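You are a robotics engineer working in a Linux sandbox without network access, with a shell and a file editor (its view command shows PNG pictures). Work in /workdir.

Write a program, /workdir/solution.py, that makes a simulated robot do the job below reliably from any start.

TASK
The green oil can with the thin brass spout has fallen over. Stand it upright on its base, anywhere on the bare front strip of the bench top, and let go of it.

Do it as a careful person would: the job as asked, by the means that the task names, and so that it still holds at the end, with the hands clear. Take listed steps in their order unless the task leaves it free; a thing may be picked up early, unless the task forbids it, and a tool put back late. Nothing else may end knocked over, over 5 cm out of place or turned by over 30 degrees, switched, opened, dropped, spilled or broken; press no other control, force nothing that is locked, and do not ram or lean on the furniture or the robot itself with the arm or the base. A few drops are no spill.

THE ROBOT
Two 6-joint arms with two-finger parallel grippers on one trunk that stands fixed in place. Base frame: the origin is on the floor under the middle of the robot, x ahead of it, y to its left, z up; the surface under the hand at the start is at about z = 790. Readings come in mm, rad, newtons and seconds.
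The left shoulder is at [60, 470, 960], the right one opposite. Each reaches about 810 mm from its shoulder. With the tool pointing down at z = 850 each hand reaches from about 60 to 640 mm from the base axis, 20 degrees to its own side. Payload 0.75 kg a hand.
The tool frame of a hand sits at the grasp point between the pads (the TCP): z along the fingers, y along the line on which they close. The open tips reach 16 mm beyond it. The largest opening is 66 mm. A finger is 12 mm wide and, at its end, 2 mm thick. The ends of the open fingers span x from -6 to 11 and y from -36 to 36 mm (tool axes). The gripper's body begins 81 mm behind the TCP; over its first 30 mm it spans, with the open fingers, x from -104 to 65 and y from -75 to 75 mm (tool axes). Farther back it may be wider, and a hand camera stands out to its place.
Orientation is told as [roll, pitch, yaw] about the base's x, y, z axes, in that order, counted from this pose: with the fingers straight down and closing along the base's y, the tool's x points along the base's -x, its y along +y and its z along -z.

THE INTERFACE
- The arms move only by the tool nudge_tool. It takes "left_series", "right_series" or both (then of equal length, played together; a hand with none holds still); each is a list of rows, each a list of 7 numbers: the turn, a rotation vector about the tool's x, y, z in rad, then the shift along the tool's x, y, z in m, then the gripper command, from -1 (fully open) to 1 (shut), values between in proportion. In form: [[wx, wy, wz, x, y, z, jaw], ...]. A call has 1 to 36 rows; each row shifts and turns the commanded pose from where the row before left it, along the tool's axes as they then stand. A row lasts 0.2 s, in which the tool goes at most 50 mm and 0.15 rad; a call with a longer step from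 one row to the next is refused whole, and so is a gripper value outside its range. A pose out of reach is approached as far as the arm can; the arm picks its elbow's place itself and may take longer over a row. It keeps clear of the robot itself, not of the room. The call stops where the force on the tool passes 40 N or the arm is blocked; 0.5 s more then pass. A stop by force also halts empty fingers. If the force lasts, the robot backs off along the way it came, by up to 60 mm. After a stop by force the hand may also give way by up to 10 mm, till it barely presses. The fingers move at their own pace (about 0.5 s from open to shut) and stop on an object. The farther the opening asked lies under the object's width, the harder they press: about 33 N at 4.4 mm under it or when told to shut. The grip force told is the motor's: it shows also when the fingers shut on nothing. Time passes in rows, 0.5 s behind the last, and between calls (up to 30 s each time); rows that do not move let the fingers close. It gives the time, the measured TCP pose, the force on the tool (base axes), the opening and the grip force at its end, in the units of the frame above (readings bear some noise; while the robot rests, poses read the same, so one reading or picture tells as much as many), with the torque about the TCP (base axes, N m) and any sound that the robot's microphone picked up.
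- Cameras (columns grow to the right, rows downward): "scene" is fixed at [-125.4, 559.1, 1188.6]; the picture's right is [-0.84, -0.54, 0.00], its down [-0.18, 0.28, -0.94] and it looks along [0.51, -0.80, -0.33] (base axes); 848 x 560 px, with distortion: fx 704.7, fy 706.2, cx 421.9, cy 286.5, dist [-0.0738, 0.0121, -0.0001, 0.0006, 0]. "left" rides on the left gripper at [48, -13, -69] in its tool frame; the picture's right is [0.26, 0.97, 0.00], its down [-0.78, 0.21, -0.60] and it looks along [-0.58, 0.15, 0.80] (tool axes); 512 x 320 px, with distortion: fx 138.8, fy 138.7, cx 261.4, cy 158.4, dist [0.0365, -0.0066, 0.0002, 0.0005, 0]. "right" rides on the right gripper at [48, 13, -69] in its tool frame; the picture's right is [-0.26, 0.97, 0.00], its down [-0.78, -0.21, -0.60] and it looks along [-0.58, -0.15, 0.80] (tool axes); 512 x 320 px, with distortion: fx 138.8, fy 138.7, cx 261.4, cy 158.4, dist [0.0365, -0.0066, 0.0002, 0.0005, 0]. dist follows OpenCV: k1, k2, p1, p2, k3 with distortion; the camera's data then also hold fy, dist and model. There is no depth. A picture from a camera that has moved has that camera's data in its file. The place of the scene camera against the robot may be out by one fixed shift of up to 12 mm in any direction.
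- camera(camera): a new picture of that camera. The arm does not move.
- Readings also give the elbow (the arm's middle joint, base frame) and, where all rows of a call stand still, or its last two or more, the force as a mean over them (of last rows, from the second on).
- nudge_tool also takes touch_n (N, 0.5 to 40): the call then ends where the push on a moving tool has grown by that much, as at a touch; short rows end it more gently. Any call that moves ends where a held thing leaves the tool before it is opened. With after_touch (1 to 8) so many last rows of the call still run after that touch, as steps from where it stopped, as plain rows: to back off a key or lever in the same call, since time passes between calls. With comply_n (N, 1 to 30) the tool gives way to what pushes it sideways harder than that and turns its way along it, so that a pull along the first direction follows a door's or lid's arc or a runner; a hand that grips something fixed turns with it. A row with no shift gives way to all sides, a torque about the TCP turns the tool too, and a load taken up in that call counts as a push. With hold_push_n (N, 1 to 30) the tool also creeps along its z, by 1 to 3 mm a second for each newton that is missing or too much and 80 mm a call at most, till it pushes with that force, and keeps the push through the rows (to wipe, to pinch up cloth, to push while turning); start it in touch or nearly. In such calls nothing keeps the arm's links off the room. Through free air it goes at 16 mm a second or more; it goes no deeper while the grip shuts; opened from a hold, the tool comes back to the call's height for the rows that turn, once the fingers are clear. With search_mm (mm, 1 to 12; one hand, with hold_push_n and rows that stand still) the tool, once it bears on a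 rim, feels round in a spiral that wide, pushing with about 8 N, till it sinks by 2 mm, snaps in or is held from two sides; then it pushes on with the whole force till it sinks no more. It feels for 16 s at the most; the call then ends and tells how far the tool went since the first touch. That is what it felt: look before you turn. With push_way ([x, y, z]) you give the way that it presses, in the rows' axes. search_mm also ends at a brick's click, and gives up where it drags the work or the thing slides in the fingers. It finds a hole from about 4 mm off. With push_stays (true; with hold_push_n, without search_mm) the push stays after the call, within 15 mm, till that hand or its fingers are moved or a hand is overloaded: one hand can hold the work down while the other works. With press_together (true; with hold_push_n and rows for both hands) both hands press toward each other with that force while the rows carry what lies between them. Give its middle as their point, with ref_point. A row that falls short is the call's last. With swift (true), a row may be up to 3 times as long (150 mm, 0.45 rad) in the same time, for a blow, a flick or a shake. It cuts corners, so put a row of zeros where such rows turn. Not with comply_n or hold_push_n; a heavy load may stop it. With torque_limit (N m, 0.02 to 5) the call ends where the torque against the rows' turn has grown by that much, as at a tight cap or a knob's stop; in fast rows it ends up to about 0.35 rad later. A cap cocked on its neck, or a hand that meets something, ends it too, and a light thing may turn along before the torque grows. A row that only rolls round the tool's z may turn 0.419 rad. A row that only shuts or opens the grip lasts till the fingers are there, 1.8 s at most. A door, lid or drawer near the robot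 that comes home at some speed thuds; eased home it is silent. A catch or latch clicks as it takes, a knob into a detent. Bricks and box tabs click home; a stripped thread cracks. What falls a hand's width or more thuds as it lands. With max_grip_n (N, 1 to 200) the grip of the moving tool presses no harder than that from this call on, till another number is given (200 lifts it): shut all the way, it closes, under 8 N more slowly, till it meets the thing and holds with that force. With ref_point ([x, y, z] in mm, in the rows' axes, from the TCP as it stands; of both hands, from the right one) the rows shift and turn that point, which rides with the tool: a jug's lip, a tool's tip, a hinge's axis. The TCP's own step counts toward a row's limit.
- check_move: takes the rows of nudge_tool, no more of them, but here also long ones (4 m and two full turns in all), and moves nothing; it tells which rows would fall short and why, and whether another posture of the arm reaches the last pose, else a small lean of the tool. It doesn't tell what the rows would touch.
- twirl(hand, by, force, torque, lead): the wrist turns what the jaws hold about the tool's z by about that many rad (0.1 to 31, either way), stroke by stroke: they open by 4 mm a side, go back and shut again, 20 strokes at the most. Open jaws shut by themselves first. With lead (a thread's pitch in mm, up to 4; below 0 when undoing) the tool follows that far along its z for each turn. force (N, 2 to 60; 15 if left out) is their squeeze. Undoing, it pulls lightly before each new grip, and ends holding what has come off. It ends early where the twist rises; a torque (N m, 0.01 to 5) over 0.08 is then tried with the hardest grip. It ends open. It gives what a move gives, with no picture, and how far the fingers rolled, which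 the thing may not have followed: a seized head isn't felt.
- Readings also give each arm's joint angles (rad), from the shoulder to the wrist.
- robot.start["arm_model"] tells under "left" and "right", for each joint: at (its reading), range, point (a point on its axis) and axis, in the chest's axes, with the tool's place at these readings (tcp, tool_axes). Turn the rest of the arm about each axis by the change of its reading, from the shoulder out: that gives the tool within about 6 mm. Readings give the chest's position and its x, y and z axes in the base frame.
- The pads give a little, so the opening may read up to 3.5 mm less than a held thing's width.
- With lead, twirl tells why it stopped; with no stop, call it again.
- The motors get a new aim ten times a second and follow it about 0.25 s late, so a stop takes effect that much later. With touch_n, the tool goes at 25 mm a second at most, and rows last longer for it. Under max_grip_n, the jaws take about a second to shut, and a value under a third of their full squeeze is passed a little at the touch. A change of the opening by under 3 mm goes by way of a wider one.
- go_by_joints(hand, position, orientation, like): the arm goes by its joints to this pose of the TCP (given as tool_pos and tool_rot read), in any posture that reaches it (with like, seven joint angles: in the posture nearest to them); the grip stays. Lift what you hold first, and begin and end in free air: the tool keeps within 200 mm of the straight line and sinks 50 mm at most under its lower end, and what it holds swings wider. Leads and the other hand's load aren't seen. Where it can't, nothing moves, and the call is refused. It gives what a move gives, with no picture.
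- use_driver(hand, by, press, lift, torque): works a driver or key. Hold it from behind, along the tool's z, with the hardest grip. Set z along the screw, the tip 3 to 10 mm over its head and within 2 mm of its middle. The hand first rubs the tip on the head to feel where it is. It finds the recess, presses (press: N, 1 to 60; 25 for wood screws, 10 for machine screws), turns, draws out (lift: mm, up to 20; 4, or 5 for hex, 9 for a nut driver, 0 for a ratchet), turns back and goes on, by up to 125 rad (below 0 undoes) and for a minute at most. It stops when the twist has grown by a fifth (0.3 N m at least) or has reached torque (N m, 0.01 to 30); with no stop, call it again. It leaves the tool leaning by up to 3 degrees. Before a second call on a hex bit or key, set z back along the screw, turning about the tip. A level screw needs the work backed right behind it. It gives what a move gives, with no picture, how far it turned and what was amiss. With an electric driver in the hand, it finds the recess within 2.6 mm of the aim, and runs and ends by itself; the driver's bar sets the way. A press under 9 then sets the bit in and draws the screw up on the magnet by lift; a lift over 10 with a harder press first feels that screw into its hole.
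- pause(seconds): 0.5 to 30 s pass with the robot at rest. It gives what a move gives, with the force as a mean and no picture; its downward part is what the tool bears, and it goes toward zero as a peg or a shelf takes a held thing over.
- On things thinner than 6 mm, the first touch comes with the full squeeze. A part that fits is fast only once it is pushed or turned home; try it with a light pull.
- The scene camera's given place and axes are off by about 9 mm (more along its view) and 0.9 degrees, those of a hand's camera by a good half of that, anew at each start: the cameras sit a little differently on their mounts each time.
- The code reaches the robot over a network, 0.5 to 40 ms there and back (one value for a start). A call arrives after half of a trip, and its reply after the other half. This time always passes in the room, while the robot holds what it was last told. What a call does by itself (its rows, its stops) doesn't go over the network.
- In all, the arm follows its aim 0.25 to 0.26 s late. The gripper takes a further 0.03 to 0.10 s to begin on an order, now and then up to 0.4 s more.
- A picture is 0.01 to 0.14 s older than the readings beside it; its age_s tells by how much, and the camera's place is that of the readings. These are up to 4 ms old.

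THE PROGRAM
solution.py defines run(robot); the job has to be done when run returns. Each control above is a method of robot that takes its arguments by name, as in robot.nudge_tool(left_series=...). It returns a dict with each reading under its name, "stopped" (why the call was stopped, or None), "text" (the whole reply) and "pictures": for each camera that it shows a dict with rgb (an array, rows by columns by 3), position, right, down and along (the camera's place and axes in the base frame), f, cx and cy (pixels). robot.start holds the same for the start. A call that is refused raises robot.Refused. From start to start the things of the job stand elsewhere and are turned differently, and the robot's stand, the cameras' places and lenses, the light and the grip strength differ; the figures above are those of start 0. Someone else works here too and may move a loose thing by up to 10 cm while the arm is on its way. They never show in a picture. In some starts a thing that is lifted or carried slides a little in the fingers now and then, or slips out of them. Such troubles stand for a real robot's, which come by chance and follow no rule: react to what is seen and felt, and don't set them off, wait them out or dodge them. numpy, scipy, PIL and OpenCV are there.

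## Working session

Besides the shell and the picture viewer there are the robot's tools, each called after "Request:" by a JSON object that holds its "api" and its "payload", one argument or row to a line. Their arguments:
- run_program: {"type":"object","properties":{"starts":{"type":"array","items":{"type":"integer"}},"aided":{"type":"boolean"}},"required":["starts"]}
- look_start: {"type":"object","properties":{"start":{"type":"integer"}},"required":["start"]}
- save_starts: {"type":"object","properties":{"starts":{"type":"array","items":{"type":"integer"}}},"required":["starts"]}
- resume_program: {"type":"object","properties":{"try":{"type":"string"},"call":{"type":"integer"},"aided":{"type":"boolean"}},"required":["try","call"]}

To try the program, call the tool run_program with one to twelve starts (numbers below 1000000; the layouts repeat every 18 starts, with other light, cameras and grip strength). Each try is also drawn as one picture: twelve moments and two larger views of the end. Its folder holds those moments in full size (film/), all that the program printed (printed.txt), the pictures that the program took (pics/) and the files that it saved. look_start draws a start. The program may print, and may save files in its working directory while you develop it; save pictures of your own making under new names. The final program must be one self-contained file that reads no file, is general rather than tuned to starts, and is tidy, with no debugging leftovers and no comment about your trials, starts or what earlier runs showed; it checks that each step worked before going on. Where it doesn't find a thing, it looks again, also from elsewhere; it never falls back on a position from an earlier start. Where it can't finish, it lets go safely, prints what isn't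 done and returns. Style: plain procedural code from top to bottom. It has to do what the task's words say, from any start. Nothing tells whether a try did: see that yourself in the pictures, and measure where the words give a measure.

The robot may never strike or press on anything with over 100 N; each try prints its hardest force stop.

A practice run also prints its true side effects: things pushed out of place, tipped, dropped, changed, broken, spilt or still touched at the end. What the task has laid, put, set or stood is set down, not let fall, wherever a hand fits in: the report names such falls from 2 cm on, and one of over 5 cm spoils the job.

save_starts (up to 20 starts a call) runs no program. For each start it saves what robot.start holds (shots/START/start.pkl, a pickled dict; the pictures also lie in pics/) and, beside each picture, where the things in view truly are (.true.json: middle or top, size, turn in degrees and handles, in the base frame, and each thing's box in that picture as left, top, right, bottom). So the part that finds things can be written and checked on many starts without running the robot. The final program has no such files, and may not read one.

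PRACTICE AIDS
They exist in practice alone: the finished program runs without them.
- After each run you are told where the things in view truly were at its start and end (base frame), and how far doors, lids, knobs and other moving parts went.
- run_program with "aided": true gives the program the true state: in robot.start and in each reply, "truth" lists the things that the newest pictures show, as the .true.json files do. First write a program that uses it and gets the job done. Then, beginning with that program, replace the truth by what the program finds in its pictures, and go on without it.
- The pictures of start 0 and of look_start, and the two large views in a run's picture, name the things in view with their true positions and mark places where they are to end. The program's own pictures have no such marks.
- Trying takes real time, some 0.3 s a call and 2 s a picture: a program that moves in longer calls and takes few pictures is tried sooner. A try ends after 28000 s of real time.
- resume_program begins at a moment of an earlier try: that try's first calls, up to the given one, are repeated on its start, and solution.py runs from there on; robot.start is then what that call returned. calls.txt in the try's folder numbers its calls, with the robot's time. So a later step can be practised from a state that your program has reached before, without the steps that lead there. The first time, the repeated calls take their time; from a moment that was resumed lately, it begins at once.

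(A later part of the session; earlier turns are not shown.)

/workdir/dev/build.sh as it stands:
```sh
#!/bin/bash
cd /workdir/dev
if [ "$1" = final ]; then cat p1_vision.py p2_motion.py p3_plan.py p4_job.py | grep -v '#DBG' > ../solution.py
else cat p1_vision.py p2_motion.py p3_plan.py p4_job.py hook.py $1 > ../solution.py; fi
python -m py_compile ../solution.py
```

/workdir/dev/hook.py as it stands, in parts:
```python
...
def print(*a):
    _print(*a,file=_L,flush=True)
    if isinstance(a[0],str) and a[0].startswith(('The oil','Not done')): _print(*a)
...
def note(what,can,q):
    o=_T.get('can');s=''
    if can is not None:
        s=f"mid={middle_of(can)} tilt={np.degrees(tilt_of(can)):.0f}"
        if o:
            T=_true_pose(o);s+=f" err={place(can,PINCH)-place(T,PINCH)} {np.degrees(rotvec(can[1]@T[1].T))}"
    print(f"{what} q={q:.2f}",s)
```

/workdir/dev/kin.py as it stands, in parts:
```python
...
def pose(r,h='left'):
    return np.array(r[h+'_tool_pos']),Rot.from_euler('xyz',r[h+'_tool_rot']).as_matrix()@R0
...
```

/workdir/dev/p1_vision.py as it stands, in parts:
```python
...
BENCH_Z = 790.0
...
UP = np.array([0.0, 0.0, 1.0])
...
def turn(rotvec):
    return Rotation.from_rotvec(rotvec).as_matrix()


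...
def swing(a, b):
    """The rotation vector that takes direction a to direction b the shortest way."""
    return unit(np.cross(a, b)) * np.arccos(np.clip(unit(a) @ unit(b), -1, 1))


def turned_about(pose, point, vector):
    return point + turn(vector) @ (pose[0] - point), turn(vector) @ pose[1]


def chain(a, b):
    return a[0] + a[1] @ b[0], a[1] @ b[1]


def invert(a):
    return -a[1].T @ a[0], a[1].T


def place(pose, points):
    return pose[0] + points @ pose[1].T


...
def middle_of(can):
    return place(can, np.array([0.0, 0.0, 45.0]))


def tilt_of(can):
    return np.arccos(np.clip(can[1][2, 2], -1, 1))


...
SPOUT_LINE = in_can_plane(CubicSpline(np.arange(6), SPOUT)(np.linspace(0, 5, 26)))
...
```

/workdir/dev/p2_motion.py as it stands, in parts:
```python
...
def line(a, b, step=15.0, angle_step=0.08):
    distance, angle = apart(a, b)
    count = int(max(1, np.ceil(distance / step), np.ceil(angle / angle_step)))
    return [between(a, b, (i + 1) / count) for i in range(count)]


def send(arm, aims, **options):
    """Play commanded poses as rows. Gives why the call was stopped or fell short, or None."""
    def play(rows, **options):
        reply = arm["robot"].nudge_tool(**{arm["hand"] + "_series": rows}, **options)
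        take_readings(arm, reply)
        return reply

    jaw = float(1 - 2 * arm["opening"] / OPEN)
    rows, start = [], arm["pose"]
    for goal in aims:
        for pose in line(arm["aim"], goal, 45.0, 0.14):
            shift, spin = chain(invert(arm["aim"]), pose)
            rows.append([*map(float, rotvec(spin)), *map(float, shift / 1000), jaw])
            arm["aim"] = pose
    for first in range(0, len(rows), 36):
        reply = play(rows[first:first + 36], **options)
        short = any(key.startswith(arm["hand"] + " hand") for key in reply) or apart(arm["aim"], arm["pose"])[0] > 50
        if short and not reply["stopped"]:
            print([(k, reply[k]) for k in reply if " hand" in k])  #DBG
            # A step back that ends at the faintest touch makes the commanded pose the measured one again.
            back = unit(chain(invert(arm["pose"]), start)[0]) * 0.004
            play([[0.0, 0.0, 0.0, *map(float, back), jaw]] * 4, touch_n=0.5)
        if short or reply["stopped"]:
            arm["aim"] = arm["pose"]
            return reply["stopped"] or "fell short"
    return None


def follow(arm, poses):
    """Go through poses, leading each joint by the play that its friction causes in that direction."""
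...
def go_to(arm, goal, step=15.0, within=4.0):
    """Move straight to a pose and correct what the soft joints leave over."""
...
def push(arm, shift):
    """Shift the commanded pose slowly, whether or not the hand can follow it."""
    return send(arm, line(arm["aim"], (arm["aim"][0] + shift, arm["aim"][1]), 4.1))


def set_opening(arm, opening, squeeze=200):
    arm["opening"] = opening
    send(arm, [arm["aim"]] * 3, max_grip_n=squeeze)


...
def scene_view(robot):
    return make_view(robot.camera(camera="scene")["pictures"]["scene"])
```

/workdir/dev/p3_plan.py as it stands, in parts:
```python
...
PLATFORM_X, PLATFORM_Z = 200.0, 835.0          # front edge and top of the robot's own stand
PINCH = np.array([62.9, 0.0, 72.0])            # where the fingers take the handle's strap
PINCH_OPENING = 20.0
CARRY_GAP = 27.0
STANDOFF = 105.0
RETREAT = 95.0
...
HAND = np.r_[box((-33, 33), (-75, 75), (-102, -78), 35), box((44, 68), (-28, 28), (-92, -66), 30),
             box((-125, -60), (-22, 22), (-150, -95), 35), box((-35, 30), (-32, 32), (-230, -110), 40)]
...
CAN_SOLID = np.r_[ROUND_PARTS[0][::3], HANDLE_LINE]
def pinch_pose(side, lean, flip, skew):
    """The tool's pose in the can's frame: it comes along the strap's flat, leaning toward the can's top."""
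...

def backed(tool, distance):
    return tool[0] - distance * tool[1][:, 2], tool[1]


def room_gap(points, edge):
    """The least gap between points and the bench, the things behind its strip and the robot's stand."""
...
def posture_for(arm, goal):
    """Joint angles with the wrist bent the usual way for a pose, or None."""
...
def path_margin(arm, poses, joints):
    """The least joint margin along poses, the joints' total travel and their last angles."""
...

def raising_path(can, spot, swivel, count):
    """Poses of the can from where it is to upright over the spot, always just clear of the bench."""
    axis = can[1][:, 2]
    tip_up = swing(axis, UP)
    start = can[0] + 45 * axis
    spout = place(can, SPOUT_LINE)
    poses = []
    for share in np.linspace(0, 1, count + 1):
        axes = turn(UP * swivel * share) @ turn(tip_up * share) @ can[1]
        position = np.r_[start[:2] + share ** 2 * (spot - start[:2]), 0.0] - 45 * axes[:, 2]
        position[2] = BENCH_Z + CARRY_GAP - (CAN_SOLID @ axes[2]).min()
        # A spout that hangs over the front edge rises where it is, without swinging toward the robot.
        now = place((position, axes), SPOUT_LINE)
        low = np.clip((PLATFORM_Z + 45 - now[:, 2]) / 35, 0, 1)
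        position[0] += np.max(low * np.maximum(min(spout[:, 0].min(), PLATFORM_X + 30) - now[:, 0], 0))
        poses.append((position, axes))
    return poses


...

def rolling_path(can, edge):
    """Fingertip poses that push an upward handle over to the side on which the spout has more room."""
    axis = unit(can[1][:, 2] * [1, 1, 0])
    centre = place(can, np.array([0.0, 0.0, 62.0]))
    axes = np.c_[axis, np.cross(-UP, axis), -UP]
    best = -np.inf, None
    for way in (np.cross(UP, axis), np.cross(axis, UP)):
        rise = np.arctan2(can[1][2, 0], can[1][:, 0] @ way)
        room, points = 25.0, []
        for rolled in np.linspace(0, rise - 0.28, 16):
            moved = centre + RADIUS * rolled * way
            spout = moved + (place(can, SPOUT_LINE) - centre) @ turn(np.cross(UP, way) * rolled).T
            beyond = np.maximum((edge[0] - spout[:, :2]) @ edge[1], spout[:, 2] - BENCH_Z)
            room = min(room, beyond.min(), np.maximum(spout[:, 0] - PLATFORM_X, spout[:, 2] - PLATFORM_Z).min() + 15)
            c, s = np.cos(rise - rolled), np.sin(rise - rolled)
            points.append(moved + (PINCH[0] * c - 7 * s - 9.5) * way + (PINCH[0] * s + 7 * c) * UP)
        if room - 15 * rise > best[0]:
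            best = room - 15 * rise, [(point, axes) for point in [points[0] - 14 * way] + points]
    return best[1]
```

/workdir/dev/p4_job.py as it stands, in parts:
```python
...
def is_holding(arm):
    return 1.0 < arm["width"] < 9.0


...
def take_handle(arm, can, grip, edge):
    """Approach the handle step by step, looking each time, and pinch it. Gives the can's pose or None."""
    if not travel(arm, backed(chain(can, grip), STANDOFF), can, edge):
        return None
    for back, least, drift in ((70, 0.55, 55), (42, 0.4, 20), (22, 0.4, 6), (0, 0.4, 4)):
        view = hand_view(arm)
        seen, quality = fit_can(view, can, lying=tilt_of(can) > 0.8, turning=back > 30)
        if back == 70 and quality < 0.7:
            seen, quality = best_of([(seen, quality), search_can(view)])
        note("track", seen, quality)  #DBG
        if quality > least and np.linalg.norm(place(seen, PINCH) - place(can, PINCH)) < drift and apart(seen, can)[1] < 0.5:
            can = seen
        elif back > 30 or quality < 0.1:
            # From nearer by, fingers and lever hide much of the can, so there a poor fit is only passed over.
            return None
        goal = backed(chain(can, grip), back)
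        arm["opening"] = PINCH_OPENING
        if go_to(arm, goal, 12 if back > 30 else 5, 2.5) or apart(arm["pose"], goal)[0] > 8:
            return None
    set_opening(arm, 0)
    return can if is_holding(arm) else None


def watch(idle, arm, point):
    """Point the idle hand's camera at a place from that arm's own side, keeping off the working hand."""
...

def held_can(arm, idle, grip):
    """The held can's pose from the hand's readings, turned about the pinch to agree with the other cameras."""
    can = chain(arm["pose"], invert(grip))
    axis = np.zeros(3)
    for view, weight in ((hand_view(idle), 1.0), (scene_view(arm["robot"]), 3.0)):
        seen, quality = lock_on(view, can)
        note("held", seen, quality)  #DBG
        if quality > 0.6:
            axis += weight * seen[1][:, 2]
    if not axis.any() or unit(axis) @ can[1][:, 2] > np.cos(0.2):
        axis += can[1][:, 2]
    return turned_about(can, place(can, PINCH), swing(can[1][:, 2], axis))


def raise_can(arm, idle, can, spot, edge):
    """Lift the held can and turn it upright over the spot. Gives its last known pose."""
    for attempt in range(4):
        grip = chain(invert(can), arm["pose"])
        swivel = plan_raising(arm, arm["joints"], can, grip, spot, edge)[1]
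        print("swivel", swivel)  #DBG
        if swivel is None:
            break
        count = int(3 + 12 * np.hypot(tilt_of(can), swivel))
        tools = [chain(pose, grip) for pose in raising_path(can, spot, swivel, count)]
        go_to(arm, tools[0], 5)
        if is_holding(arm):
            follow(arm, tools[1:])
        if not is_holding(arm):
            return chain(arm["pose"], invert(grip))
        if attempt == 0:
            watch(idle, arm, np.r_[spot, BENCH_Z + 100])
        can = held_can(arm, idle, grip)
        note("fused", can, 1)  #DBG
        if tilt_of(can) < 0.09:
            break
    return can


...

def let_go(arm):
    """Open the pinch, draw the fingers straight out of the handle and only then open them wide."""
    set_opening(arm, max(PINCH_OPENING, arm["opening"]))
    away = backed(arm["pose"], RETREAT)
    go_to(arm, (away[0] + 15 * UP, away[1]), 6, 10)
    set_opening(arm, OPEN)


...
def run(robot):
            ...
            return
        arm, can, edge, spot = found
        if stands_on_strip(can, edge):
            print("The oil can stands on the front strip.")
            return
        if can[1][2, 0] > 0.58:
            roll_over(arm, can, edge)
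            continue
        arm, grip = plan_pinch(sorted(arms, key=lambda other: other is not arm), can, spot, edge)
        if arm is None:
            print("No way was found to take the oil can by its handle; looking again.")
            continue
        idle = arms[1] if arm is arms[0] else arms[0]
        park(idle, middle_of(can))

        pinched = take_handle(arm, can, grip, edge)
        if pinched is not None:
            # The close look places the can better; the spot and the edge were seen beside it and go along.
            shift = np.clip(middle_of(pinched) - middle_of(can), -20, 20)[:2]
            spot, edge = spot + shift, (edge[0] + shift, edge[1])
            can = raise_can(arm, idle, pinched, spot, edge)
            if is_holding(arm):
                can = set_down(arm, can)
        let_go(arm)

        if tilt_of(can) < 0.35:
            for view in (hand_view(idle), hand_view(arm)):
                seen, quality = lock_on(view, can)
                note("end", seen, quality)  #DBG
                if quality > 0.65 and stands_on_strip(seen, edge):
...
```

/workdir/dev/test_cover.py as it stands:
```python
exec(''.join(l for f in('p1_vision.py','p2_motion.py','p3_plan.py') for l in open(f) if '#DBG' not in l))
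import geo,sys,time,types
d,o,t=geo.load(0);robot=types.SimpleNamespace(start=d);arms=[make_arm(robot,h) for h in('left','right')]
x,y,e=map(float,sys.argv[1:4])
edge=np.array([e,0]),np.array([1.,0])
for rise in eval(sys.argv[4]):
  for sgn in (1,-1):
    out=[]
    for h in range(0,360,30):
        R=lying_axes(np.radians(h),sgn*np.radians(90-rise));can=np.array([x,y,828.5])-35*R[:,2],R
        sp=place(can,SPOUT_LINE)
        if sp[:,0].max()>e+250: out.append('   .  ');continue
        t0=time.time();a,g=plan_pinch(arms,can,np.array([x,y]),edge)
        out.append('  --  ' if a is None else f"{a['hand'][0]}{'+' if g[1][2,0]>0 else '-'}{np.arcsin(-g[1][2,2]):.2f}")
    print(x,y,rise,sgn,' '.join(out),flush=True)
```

View /workdir/runs/016_start0/film.png

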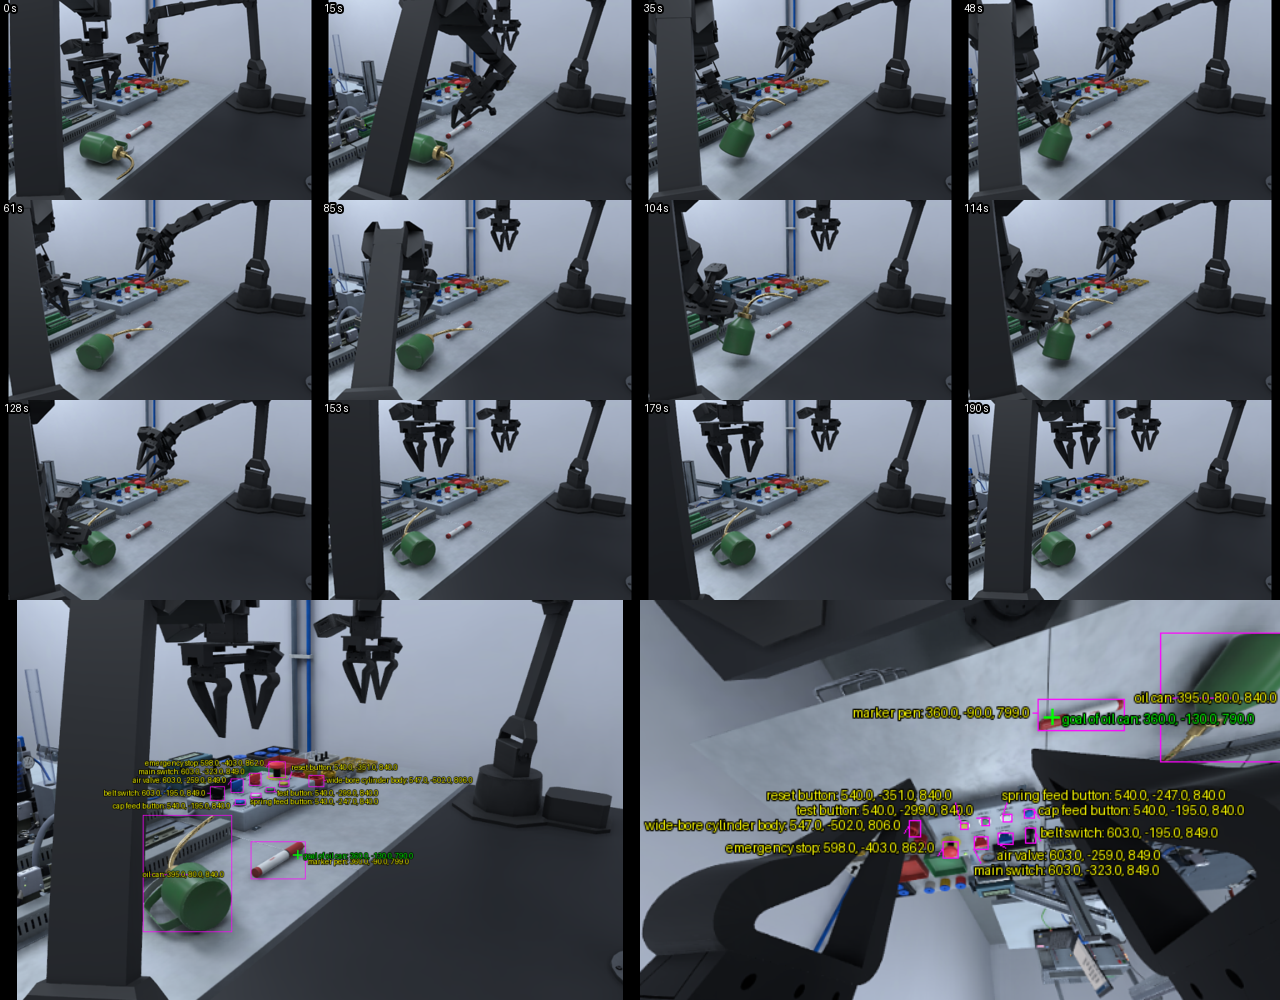

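```bash
cd /workdir/dev; mkdir -p bak1; cp p[1-4]*.py bak1/; python - <<'E'
s=open('p2_motion.py').read()
s=s.replace("def send(arm, aims, **options):","def send(arm, aims):")
s=s.replace("reply = play(rows[first:first + 36], **options)","reply = play(rows[first:first + 36])")
s=s.replace('''def set_opening(arm, opening, squeeze=200):
    arm["opening"] = opening
    send(arm, [arm["aim"]] * 3, max_grip_n=squeeze)''','''def set_opening(arm, opening):
    arm["opening"] = opening
    send(arm, [arm["aim"]] * 3)''')
open('p2_motion.py','w').write(s)

s=open('p3_plan.py').read()
old=s[s.index("def raising_path"):s.index("def rolling_path")]
new='''def to_upright(can):
    return swing(can[1][:, 2], UP)


def to_flat(can):
    """The turn that lays the can on its side with the handle level."""
    return swing(can[1][:, 1], np.copysign(UP, can[1][2, 1]))


def carry_path(can, tip, swivel, spot, count):
    """Poses of the can as it tips, swivels about the vertical and moves over the spot, just clear of the bench."""
    start = middle_of(can)
    spout = place(can, SPOUT_LINE)
    poses = []
    for share in np.linspace(0, 1, count + 1):
        axes = turn(UP * swivel * share) @ turn(tip * share) @ can[1]
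        position = np.r_[start[:2] + share ** 2 * (spot - start[:2]), 0.0] - 45 * axes[:, 2]
        position[2] = BENCH_Z + CARRY_GAP - (CAN_SOLID @ axes[2]).min()
        # A spout that hangs over the front edge rises where it is, without swinging toward the robot.
        now = place((position, axes), SPOUT_LINE)
        low = np.clip((PLATFORM_Z + 45 - now[:, 2]) / 35, 0, 1)
        position[0] += np.max(low * np.maximum(min(spout[:, 0].min(), PLATFORM_X + 30) - now[:, 0], 0))
        poses.append((position, axes))
    return poses


def plan_carry(arm, joints, can, grip, tip, spot, edge):
    """The best swivel to go with tipping the can that is held by grip (tool in can frame). Gives (merit, swivel)."""
    best = -np.inf, None
    for swivel in np.radians(np.arange(-150, 151, 15)):
        poses = carry_path(can, tip, swivel, spot, 8)
        tools = [chain(pose, grip) for pose in poses]
        down = tools[-1][0] - CARRY_GAP * UP, tools[-1][1]
        tools += [down, backed(down, RETREAT)]
        gap = min(room_gap(place(tool, HAND), edge) for tool in tools[1:])
        spout_gaps = [room_gap(place(pose, SPOUT_LINE), edge) for pose in poses]
        if gap < 8 or min(spout_gaps) < min(spout_gaps[0], 10) - 10:
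            continue
        margin, travel, _ = path_margin(arm, tools, joints)
        crossing = max(down[1][1, 2] * arm["side"], 0)
        top_to_robot = -poses[-1][1][0, 2]
        merit = min(gap, 30) + 60 * min(margin, 0.4) - 5 * travel - 25 * crossing + 50 * top_to_robot
        if margin > 0.03 and merit > best[0]:
            best = merit, swivel
    return best


def plan_pinch(arms, can, kinds, tip, spot, edge):
    """The arm and pinch (tool in can frame) with the most room for taking, tipping and releasing the can."""
    options = []
    for side, skew, (flip, lean) in itertools.product((1, -1), (0, 0.2, -0.2), kinds):
        grip = pinch_pose(side, lean, flip, skew)
        tool = chain(can, grip)
        gap = min(room_gap(place(backed(tool, back), HAND), edge) for back in (0, 70))
        if gap < 6 or tool[1][2, 2] > -0.5:
            continue
        for arm in arms:
            joints = posture_for(arm, backed(tool, STANDOFF))
            if joints is None:
                continue
            margin, _, joints = path_margin(arm, [backed(tool, 45), tool], joints)
            if margin > 0.03:
                liking = 8 * flip + 5 * (arm is arms[0]) - 50 * abs(skew) - 30 * max(lean - 0.73, 0)
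                options.append((min(gap, 30) + 60 * min(margin, 0.35) + liking, arm, grip, joints))
    best = -np.inf, None, None
    for merit, arm, grip, joints in sorted(options, key=lambda option: -option[0])[:16]:
        if merit + 55 < best[0]:
            break
        later = plan_carry(arm, joints, can, grip, tip, spot, edge)[0]
        if merit + later > best[0]:
            best = merit + later, arm, grip
            print("plan", arm["hand"], np.round([grip[1][2, 0], np.arcsin(-grip[1][2, 2]), grip[1][0, 2]], 2).tolist(), round(merit), round(later), np.degrees(joints).round())  #DBG
    return best[1:]


'''
s=s.replace(old,new)
s=s.replace("CARRY_GAP = 27.0\n","""# Kinds of pinch as (flip, lean): the camera toward the can's top (1) or base (-1), and the lean toward its top.
RAISING_PINCHES = [(1, 0.59), (1, 0.66), (1, 0.73), (1, 0.8), (-1, 0.3), (-1, 0.42), (-1, 0.55)]
TURNING_PINCHES = [(1, 0.0), (1, 0.3), (-1, 0.0), (-1, -0.3)]
SELF_RIGHTING = 0.38                           # let go at a smaller lean, the can settles on its base
CARRY_GAP = 27.0
""")
open('p3_plan.py','w').write(s)

s=open('p4_job.py').read()
s=s.replace('''def held_can(arm, idle, grip):
    """The held can's pose from the hand's readings, turned about the pinch to agree with the other cameras."""
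    can = chain(arm["pose"], invert(grip))
''','''def held_can(idle, can):
    """The held can's expected pose, turned about the pinch to agree with the idle hand's and the scene camera."""
''').replace('scene_view(arm["robot"]), 3.0','scene_view(idle["robot"]), 3.0')
old=s[s.index("def raise_can"):s.index("def let_go")]
new='''def carry(arm, can, tips, spot, edge):
    """Lift the held can over the spot, tipping it by the first of these turns that the arm can make.

    Gives the can's expected pose, or None if the arm can make none of them."""
    grip = chain(invert(can), arm["pose"])
    for tip in tips:
        swivel = plan_carry(arm, arm["joints"], can, grip, tip, spot, edge)[1]
        print("swivel", swivel and np.degrees(swivel).round(), "tip", np.degrees(np.linalg.norm(tip)).round())  #DBG
        if swivel is not None:
            count = int(3 + 12 * np.hypot(np.linalg.norm(tip), swivel))
            tools = [chain(pose, grip) for pose in carry_path(can, tip, swivel, spot, count)]
            go_to(arm, tools[0], 5)
            if is_holding(arm):
                follow(arm, tools[1:])
            return chain(arm["pose"], invert(grip))
    return None


def raise_can(arm, idle, can, spot, edge):
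    """Turn the held can upright over the spot, or lay it back if that fails. Gives its last known pose."""
    for attempt in range(4):
        shares = [share for share in (1.0, 0.7, 0.4) if (1 - share) * tilt_of(can) < SELF_RIGHTING]
        carried = carry(arm, can, [share * to_upright(can) for share in shares], spot, edge)
        if carried is None:
            break
        if not is_holding(arm):
            return carried
        if attempt == 0:
            watch(idle, arm, np.r_[spot, BENCH_Z + 100])
        can = held_can(idle, carried)
        note("fused", can, 1)  #DBG
        if tilt_of(can) < 0.09:
            break
    if tilt_of(can) > SELF_RIGHTING:
        can = carry(arm, can, [to_flat(can)], spot, edge) or can
    return can


def set_down(arm, can):
    """Lower the held can until the bench stops the hand, then ease off the push. Gives the can's pose."""
    held = chain(invert(arm["pose"]), can)
    height = place(can, CAN_SOLID)[:, 2].min() - BENCH_Z
    follow(arm, line(arm["pose"], (arm["pose"][0] - max(height - 20, 3) * UP, arm["pose"][1]), 3))
    free_lag = 9.0
    for _ in range(22):
        before = arm["pose"][0][2]
        if not is_holding(arm) or push(arm, -4 * UP):
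            break
        lag = arm["pose"][0][2] - arm["aim"][0][2]
        if before - arm["pose"][0][2] > 3:
            free_lag = lag
        elif lag > free_lag + 8:
            push(arm, 7 * UP)
            break
    return chain(arm["pose"], held)


'''
s=s.replace(old,new)
old=s[s.index("        arm, grip = plan_pinch("):s.index("        idle = arms[1] if")]
new='''        by_nearness = sorted(arms, key=lambda other: other is not arm)
        arm, grip = plan_pinch(by_nearness, can, RAISING_PINCHES, to_upright(can), spot, edge)
        raising = arm is not None
        if not raising and attempt > 0:
            # The can lies so that no arm can raise it: first turn it round on the bench.
            arm, grip = plan_pinch(by_nearness, can, TURNING_PINCHES, to_flat(can), spot, edge)
        if arm is None:
            continue
'''
s=s.replace(old,new)
s=s.replace('''            can = raise_can(arm, idle, pinched, spot, edge)
''','''            if raising:
                can = raise_can(arm, idle, pinched, spot, edge)
            else:
                can = carry(arm, pinched, [to_flat(pinched)], spot, edge) or pinched
''')
open('p4_job.py','w').write(s)
s=open('test_cover.py').read()
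s=s.replace("a,g=plan_pinch(arms,can,np.array([x,y]),edge)\n","a,g=plan_pinch(arms,can,RAISING_PINCHES,to_upright(can),np.array([x,y]),edge)\n        if a is None:\n            a,g=plan_pinch(arms,can,TURNING_PINCHES,to_flat(can),np.array([x,y]),edge)\n            if a is not None:\n                sw=plan_carry(a,posture_for(a,chain(can,g)),can,g,to_flat(can),np.array([x,y]),edge)[1];out.append(f\"T{a['hand'][0]}{(h+np.degrees(sw))%360:4.0f}\");continue\n")
open('test_cover.py','w').write(s)
E
(python test_cover.py 350 120 235 "(-27,-9,15)" > c1.txt & python test_cover.py 400 70 285 "(-27,-9,15)" > c2.txt; wait); cat c1.txt c2.txt
```

```text
350.0 120.0 -27 1    .     --     --     --   l+0.66 l+0.66 l+0.59 l-0.30 l-0.30 l-0.55    .      .  
350.0 120.0 -27 -1    .      .      .   l-0.55 Tl 180 l-0.30 r+0.59 r-0.30 r+0.66   --     --   Tl 180
350.0 120.0 -9 1    .   Tl 180 Tl 180 l-0.42 l+0.66 l-0.30 l+0.66 l-0.30 l-0.30 l-0.42    .      .  
350.0 120.0 -9 -1    .      .      .   l-0.42 l-0.42 l-0.30 l+0.66 l+0.66 r+0.66 Tl 195 Tl 180 Tl 180
350.0 120.0 15 1    .   l+0.59 l-0.42 l+0.80 l-0.42 l+0.66 l+0.66 l+0.66 l+0.66 l-0.30    .      .  
350.0 120.0 15 -1    .      .      .   l+0.73 l-0.42 l-0.42 l+0.66 l+0.73 l+0.66 l-0.42 Tl 180 Tl 180
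400.0 70.0 -27 1    .   Tr   0   --     --   l+0.66 l+0.59 l+0.73 l+0.66 l+0.66 l-0.30    .      .  
400.0 70.0 -27 -1    .      .      .   l-0.30 l+0.59 r+0.66 r+0.66 r-0.42 r+0.66   --     --   Tl 210
400.0 70.0 -9 1    .   Tl  75 Tl 180 l+0.66 l+0.66 l-0.30 l+0.66 l+0.66 l+0.66 r+0.66    .      .  
400.0 70.0 -9 -1    .      .      .   l+0.73 l-0.42 l+0.73 r+0.66 r-0.42 r+0.66 Tl 210 Tl 210 Tl 255
400.0 70.0 15 1    .   l+0.59 l-0.30 l+0.73 l+0.66 l+0.66 l+0.66 l+0.73 l-0.42 Tr 240    .      .  
400.0 70.0 15 -1    .      .      .   l+0.73 l+0.73 l-0.42 l+0.66 l+0.66 l-0.42 Tl 180 Tl 165 Tl 255
```

```bash
cd /workdir/dev; python - <<'E'
s=open('p3_plan.py').read()
s=s.replace("TURNING_PINCHES = [(1, 0.0), (1, 0.3), (-1, 0.0), (-1, -0.3)]","TURNING_PINCHES = [(1, 0.0), (1, 0.3), (-1, 0.1), (-1, 0.3)]")
s=s.replace("def plan_pinch(arms, can, kinds, tip, spot, edge):","def plan_pinch(arms, can, kinds, tipping, spot, edge):")
s=s.replace("(1, -1), (0, 0.2, -0.2), kinds)","(1, -1), (0, 0.2, -0.2, 0.38, -0.38), kinds)")
s=s.replace("        later = plan_carry(arm, joints, can, grip, tip, spot, edge)[0]\n","""        tool = chain(can, grip)
        held = squared_to(can, tool)
        later = plan_carry(arm, joints, held, chain(invert(held), tool), tipping(held), spot, edge)[0]
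""")
s=s.replace("def backed(tool, distance):",'''def squared_to(can, tool):
    """The can's pose once the shutting fingers have turned the strap flat between them."""
    normal, closing = can[1][:, 0], tool[1][:, 1]
    return turned_about(can, place(can, PINCH), swing(normal, closing * np.sign(normal @ closing)))


def backed(tool, distance):''')
open('p3_plan.py','w').write(s)
s=open('p4_job.py').read()
s=s.replace("RAISING_PINCHES, to_upright(can),","RAISING_PINCHES, to_upright,").replace("TURNING_PINCHES, to_flat(can),","TURNING_PINCHES, to_flat,")
s=s.replace("    return can if is_holding(arm) else None","    return squared_to(can, arm[\"pose\"]) if is_holding(arm) else None")
open('p4_job.py','w').write(s)
s=open('test_cover.py').read()
s=s.replace("RAISING_PINCHES,to_upright(can)","RAISING_PINCHES,to_upright").replace("TURNING_PINCHES,to_flat(can)","TURNING_PINCHES,to_flat")
s=s.replace("sw=plan_carry(a,posture_for(a,chain(can,g)),can,g,to_flat(can),","tl=chain(can,g);c2=squared_to(can,tl);sw=plan_carry(a,posture_for(a,tl),c2,chain(invert(c2),tl),to_flat(c2),")
open('test_cover.py','w').write(s)
E
time (python test_cover.py 350 120 235 "(-27,-9)" > c1.txt & python test_cover.py 400 70 285 "(-27,-9)" > c2.txt; wait); cat c1.txt c2.txt; ./build.sh
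```

```text
350.0 120.0 -27 1    .   Tl 180 Tl 180 Tl 165 l+0.66 l+0.66 l-0.30 l-0.30 l-0.30 l-0.30    .      .  
350.0 120.0 -27 -1    .      .      .   l+0.73 Tl 180 l-0.30 r+0.59 l+0.66 r+0.66 Tl 180 Tl 180   --  
350.0 120.0 -9 1    .   Tl 180 l-0.30 l-0.42 l+0.66 l-0.30 l+0.66 l-0.30 l-0.30 l-0.42    .      .  
350.0 120.0 -9 -1    .      .      .   l-0.42 l-0.42 l-0.30 l+0.66 l+0.66 l+0.66 l-0.30 Tl 180 Tl 195
400.0 70.0 -27 1    .     --     --   Tl 180 l+0.66 l-0.42 l+0.66 l+0.66 l+0.66 l-0.30    .      .  
400.0 70.0 -27 -1    .      .      .   l-0.42 l+0.59 r+0.66 r+0.66 r-0.42 r+0.66   --     --   Tl 330
400.0 70.0 -9 1    .   Tl 180 l-0.30 l+0.66 l+0.66 l+0.66 l+0.66 l+0.66 l+0.66 r+0.66    .      .  
400.0 70.0 -9 -1    .      .      .   l+0.73 l-0.42 l+0.73 r+0.66 r-0.42 r+0.66 Tl 165 Tl 165 Tl 330
real	1m46.658s
user	2m59.996s
sys	0m0.532s
```

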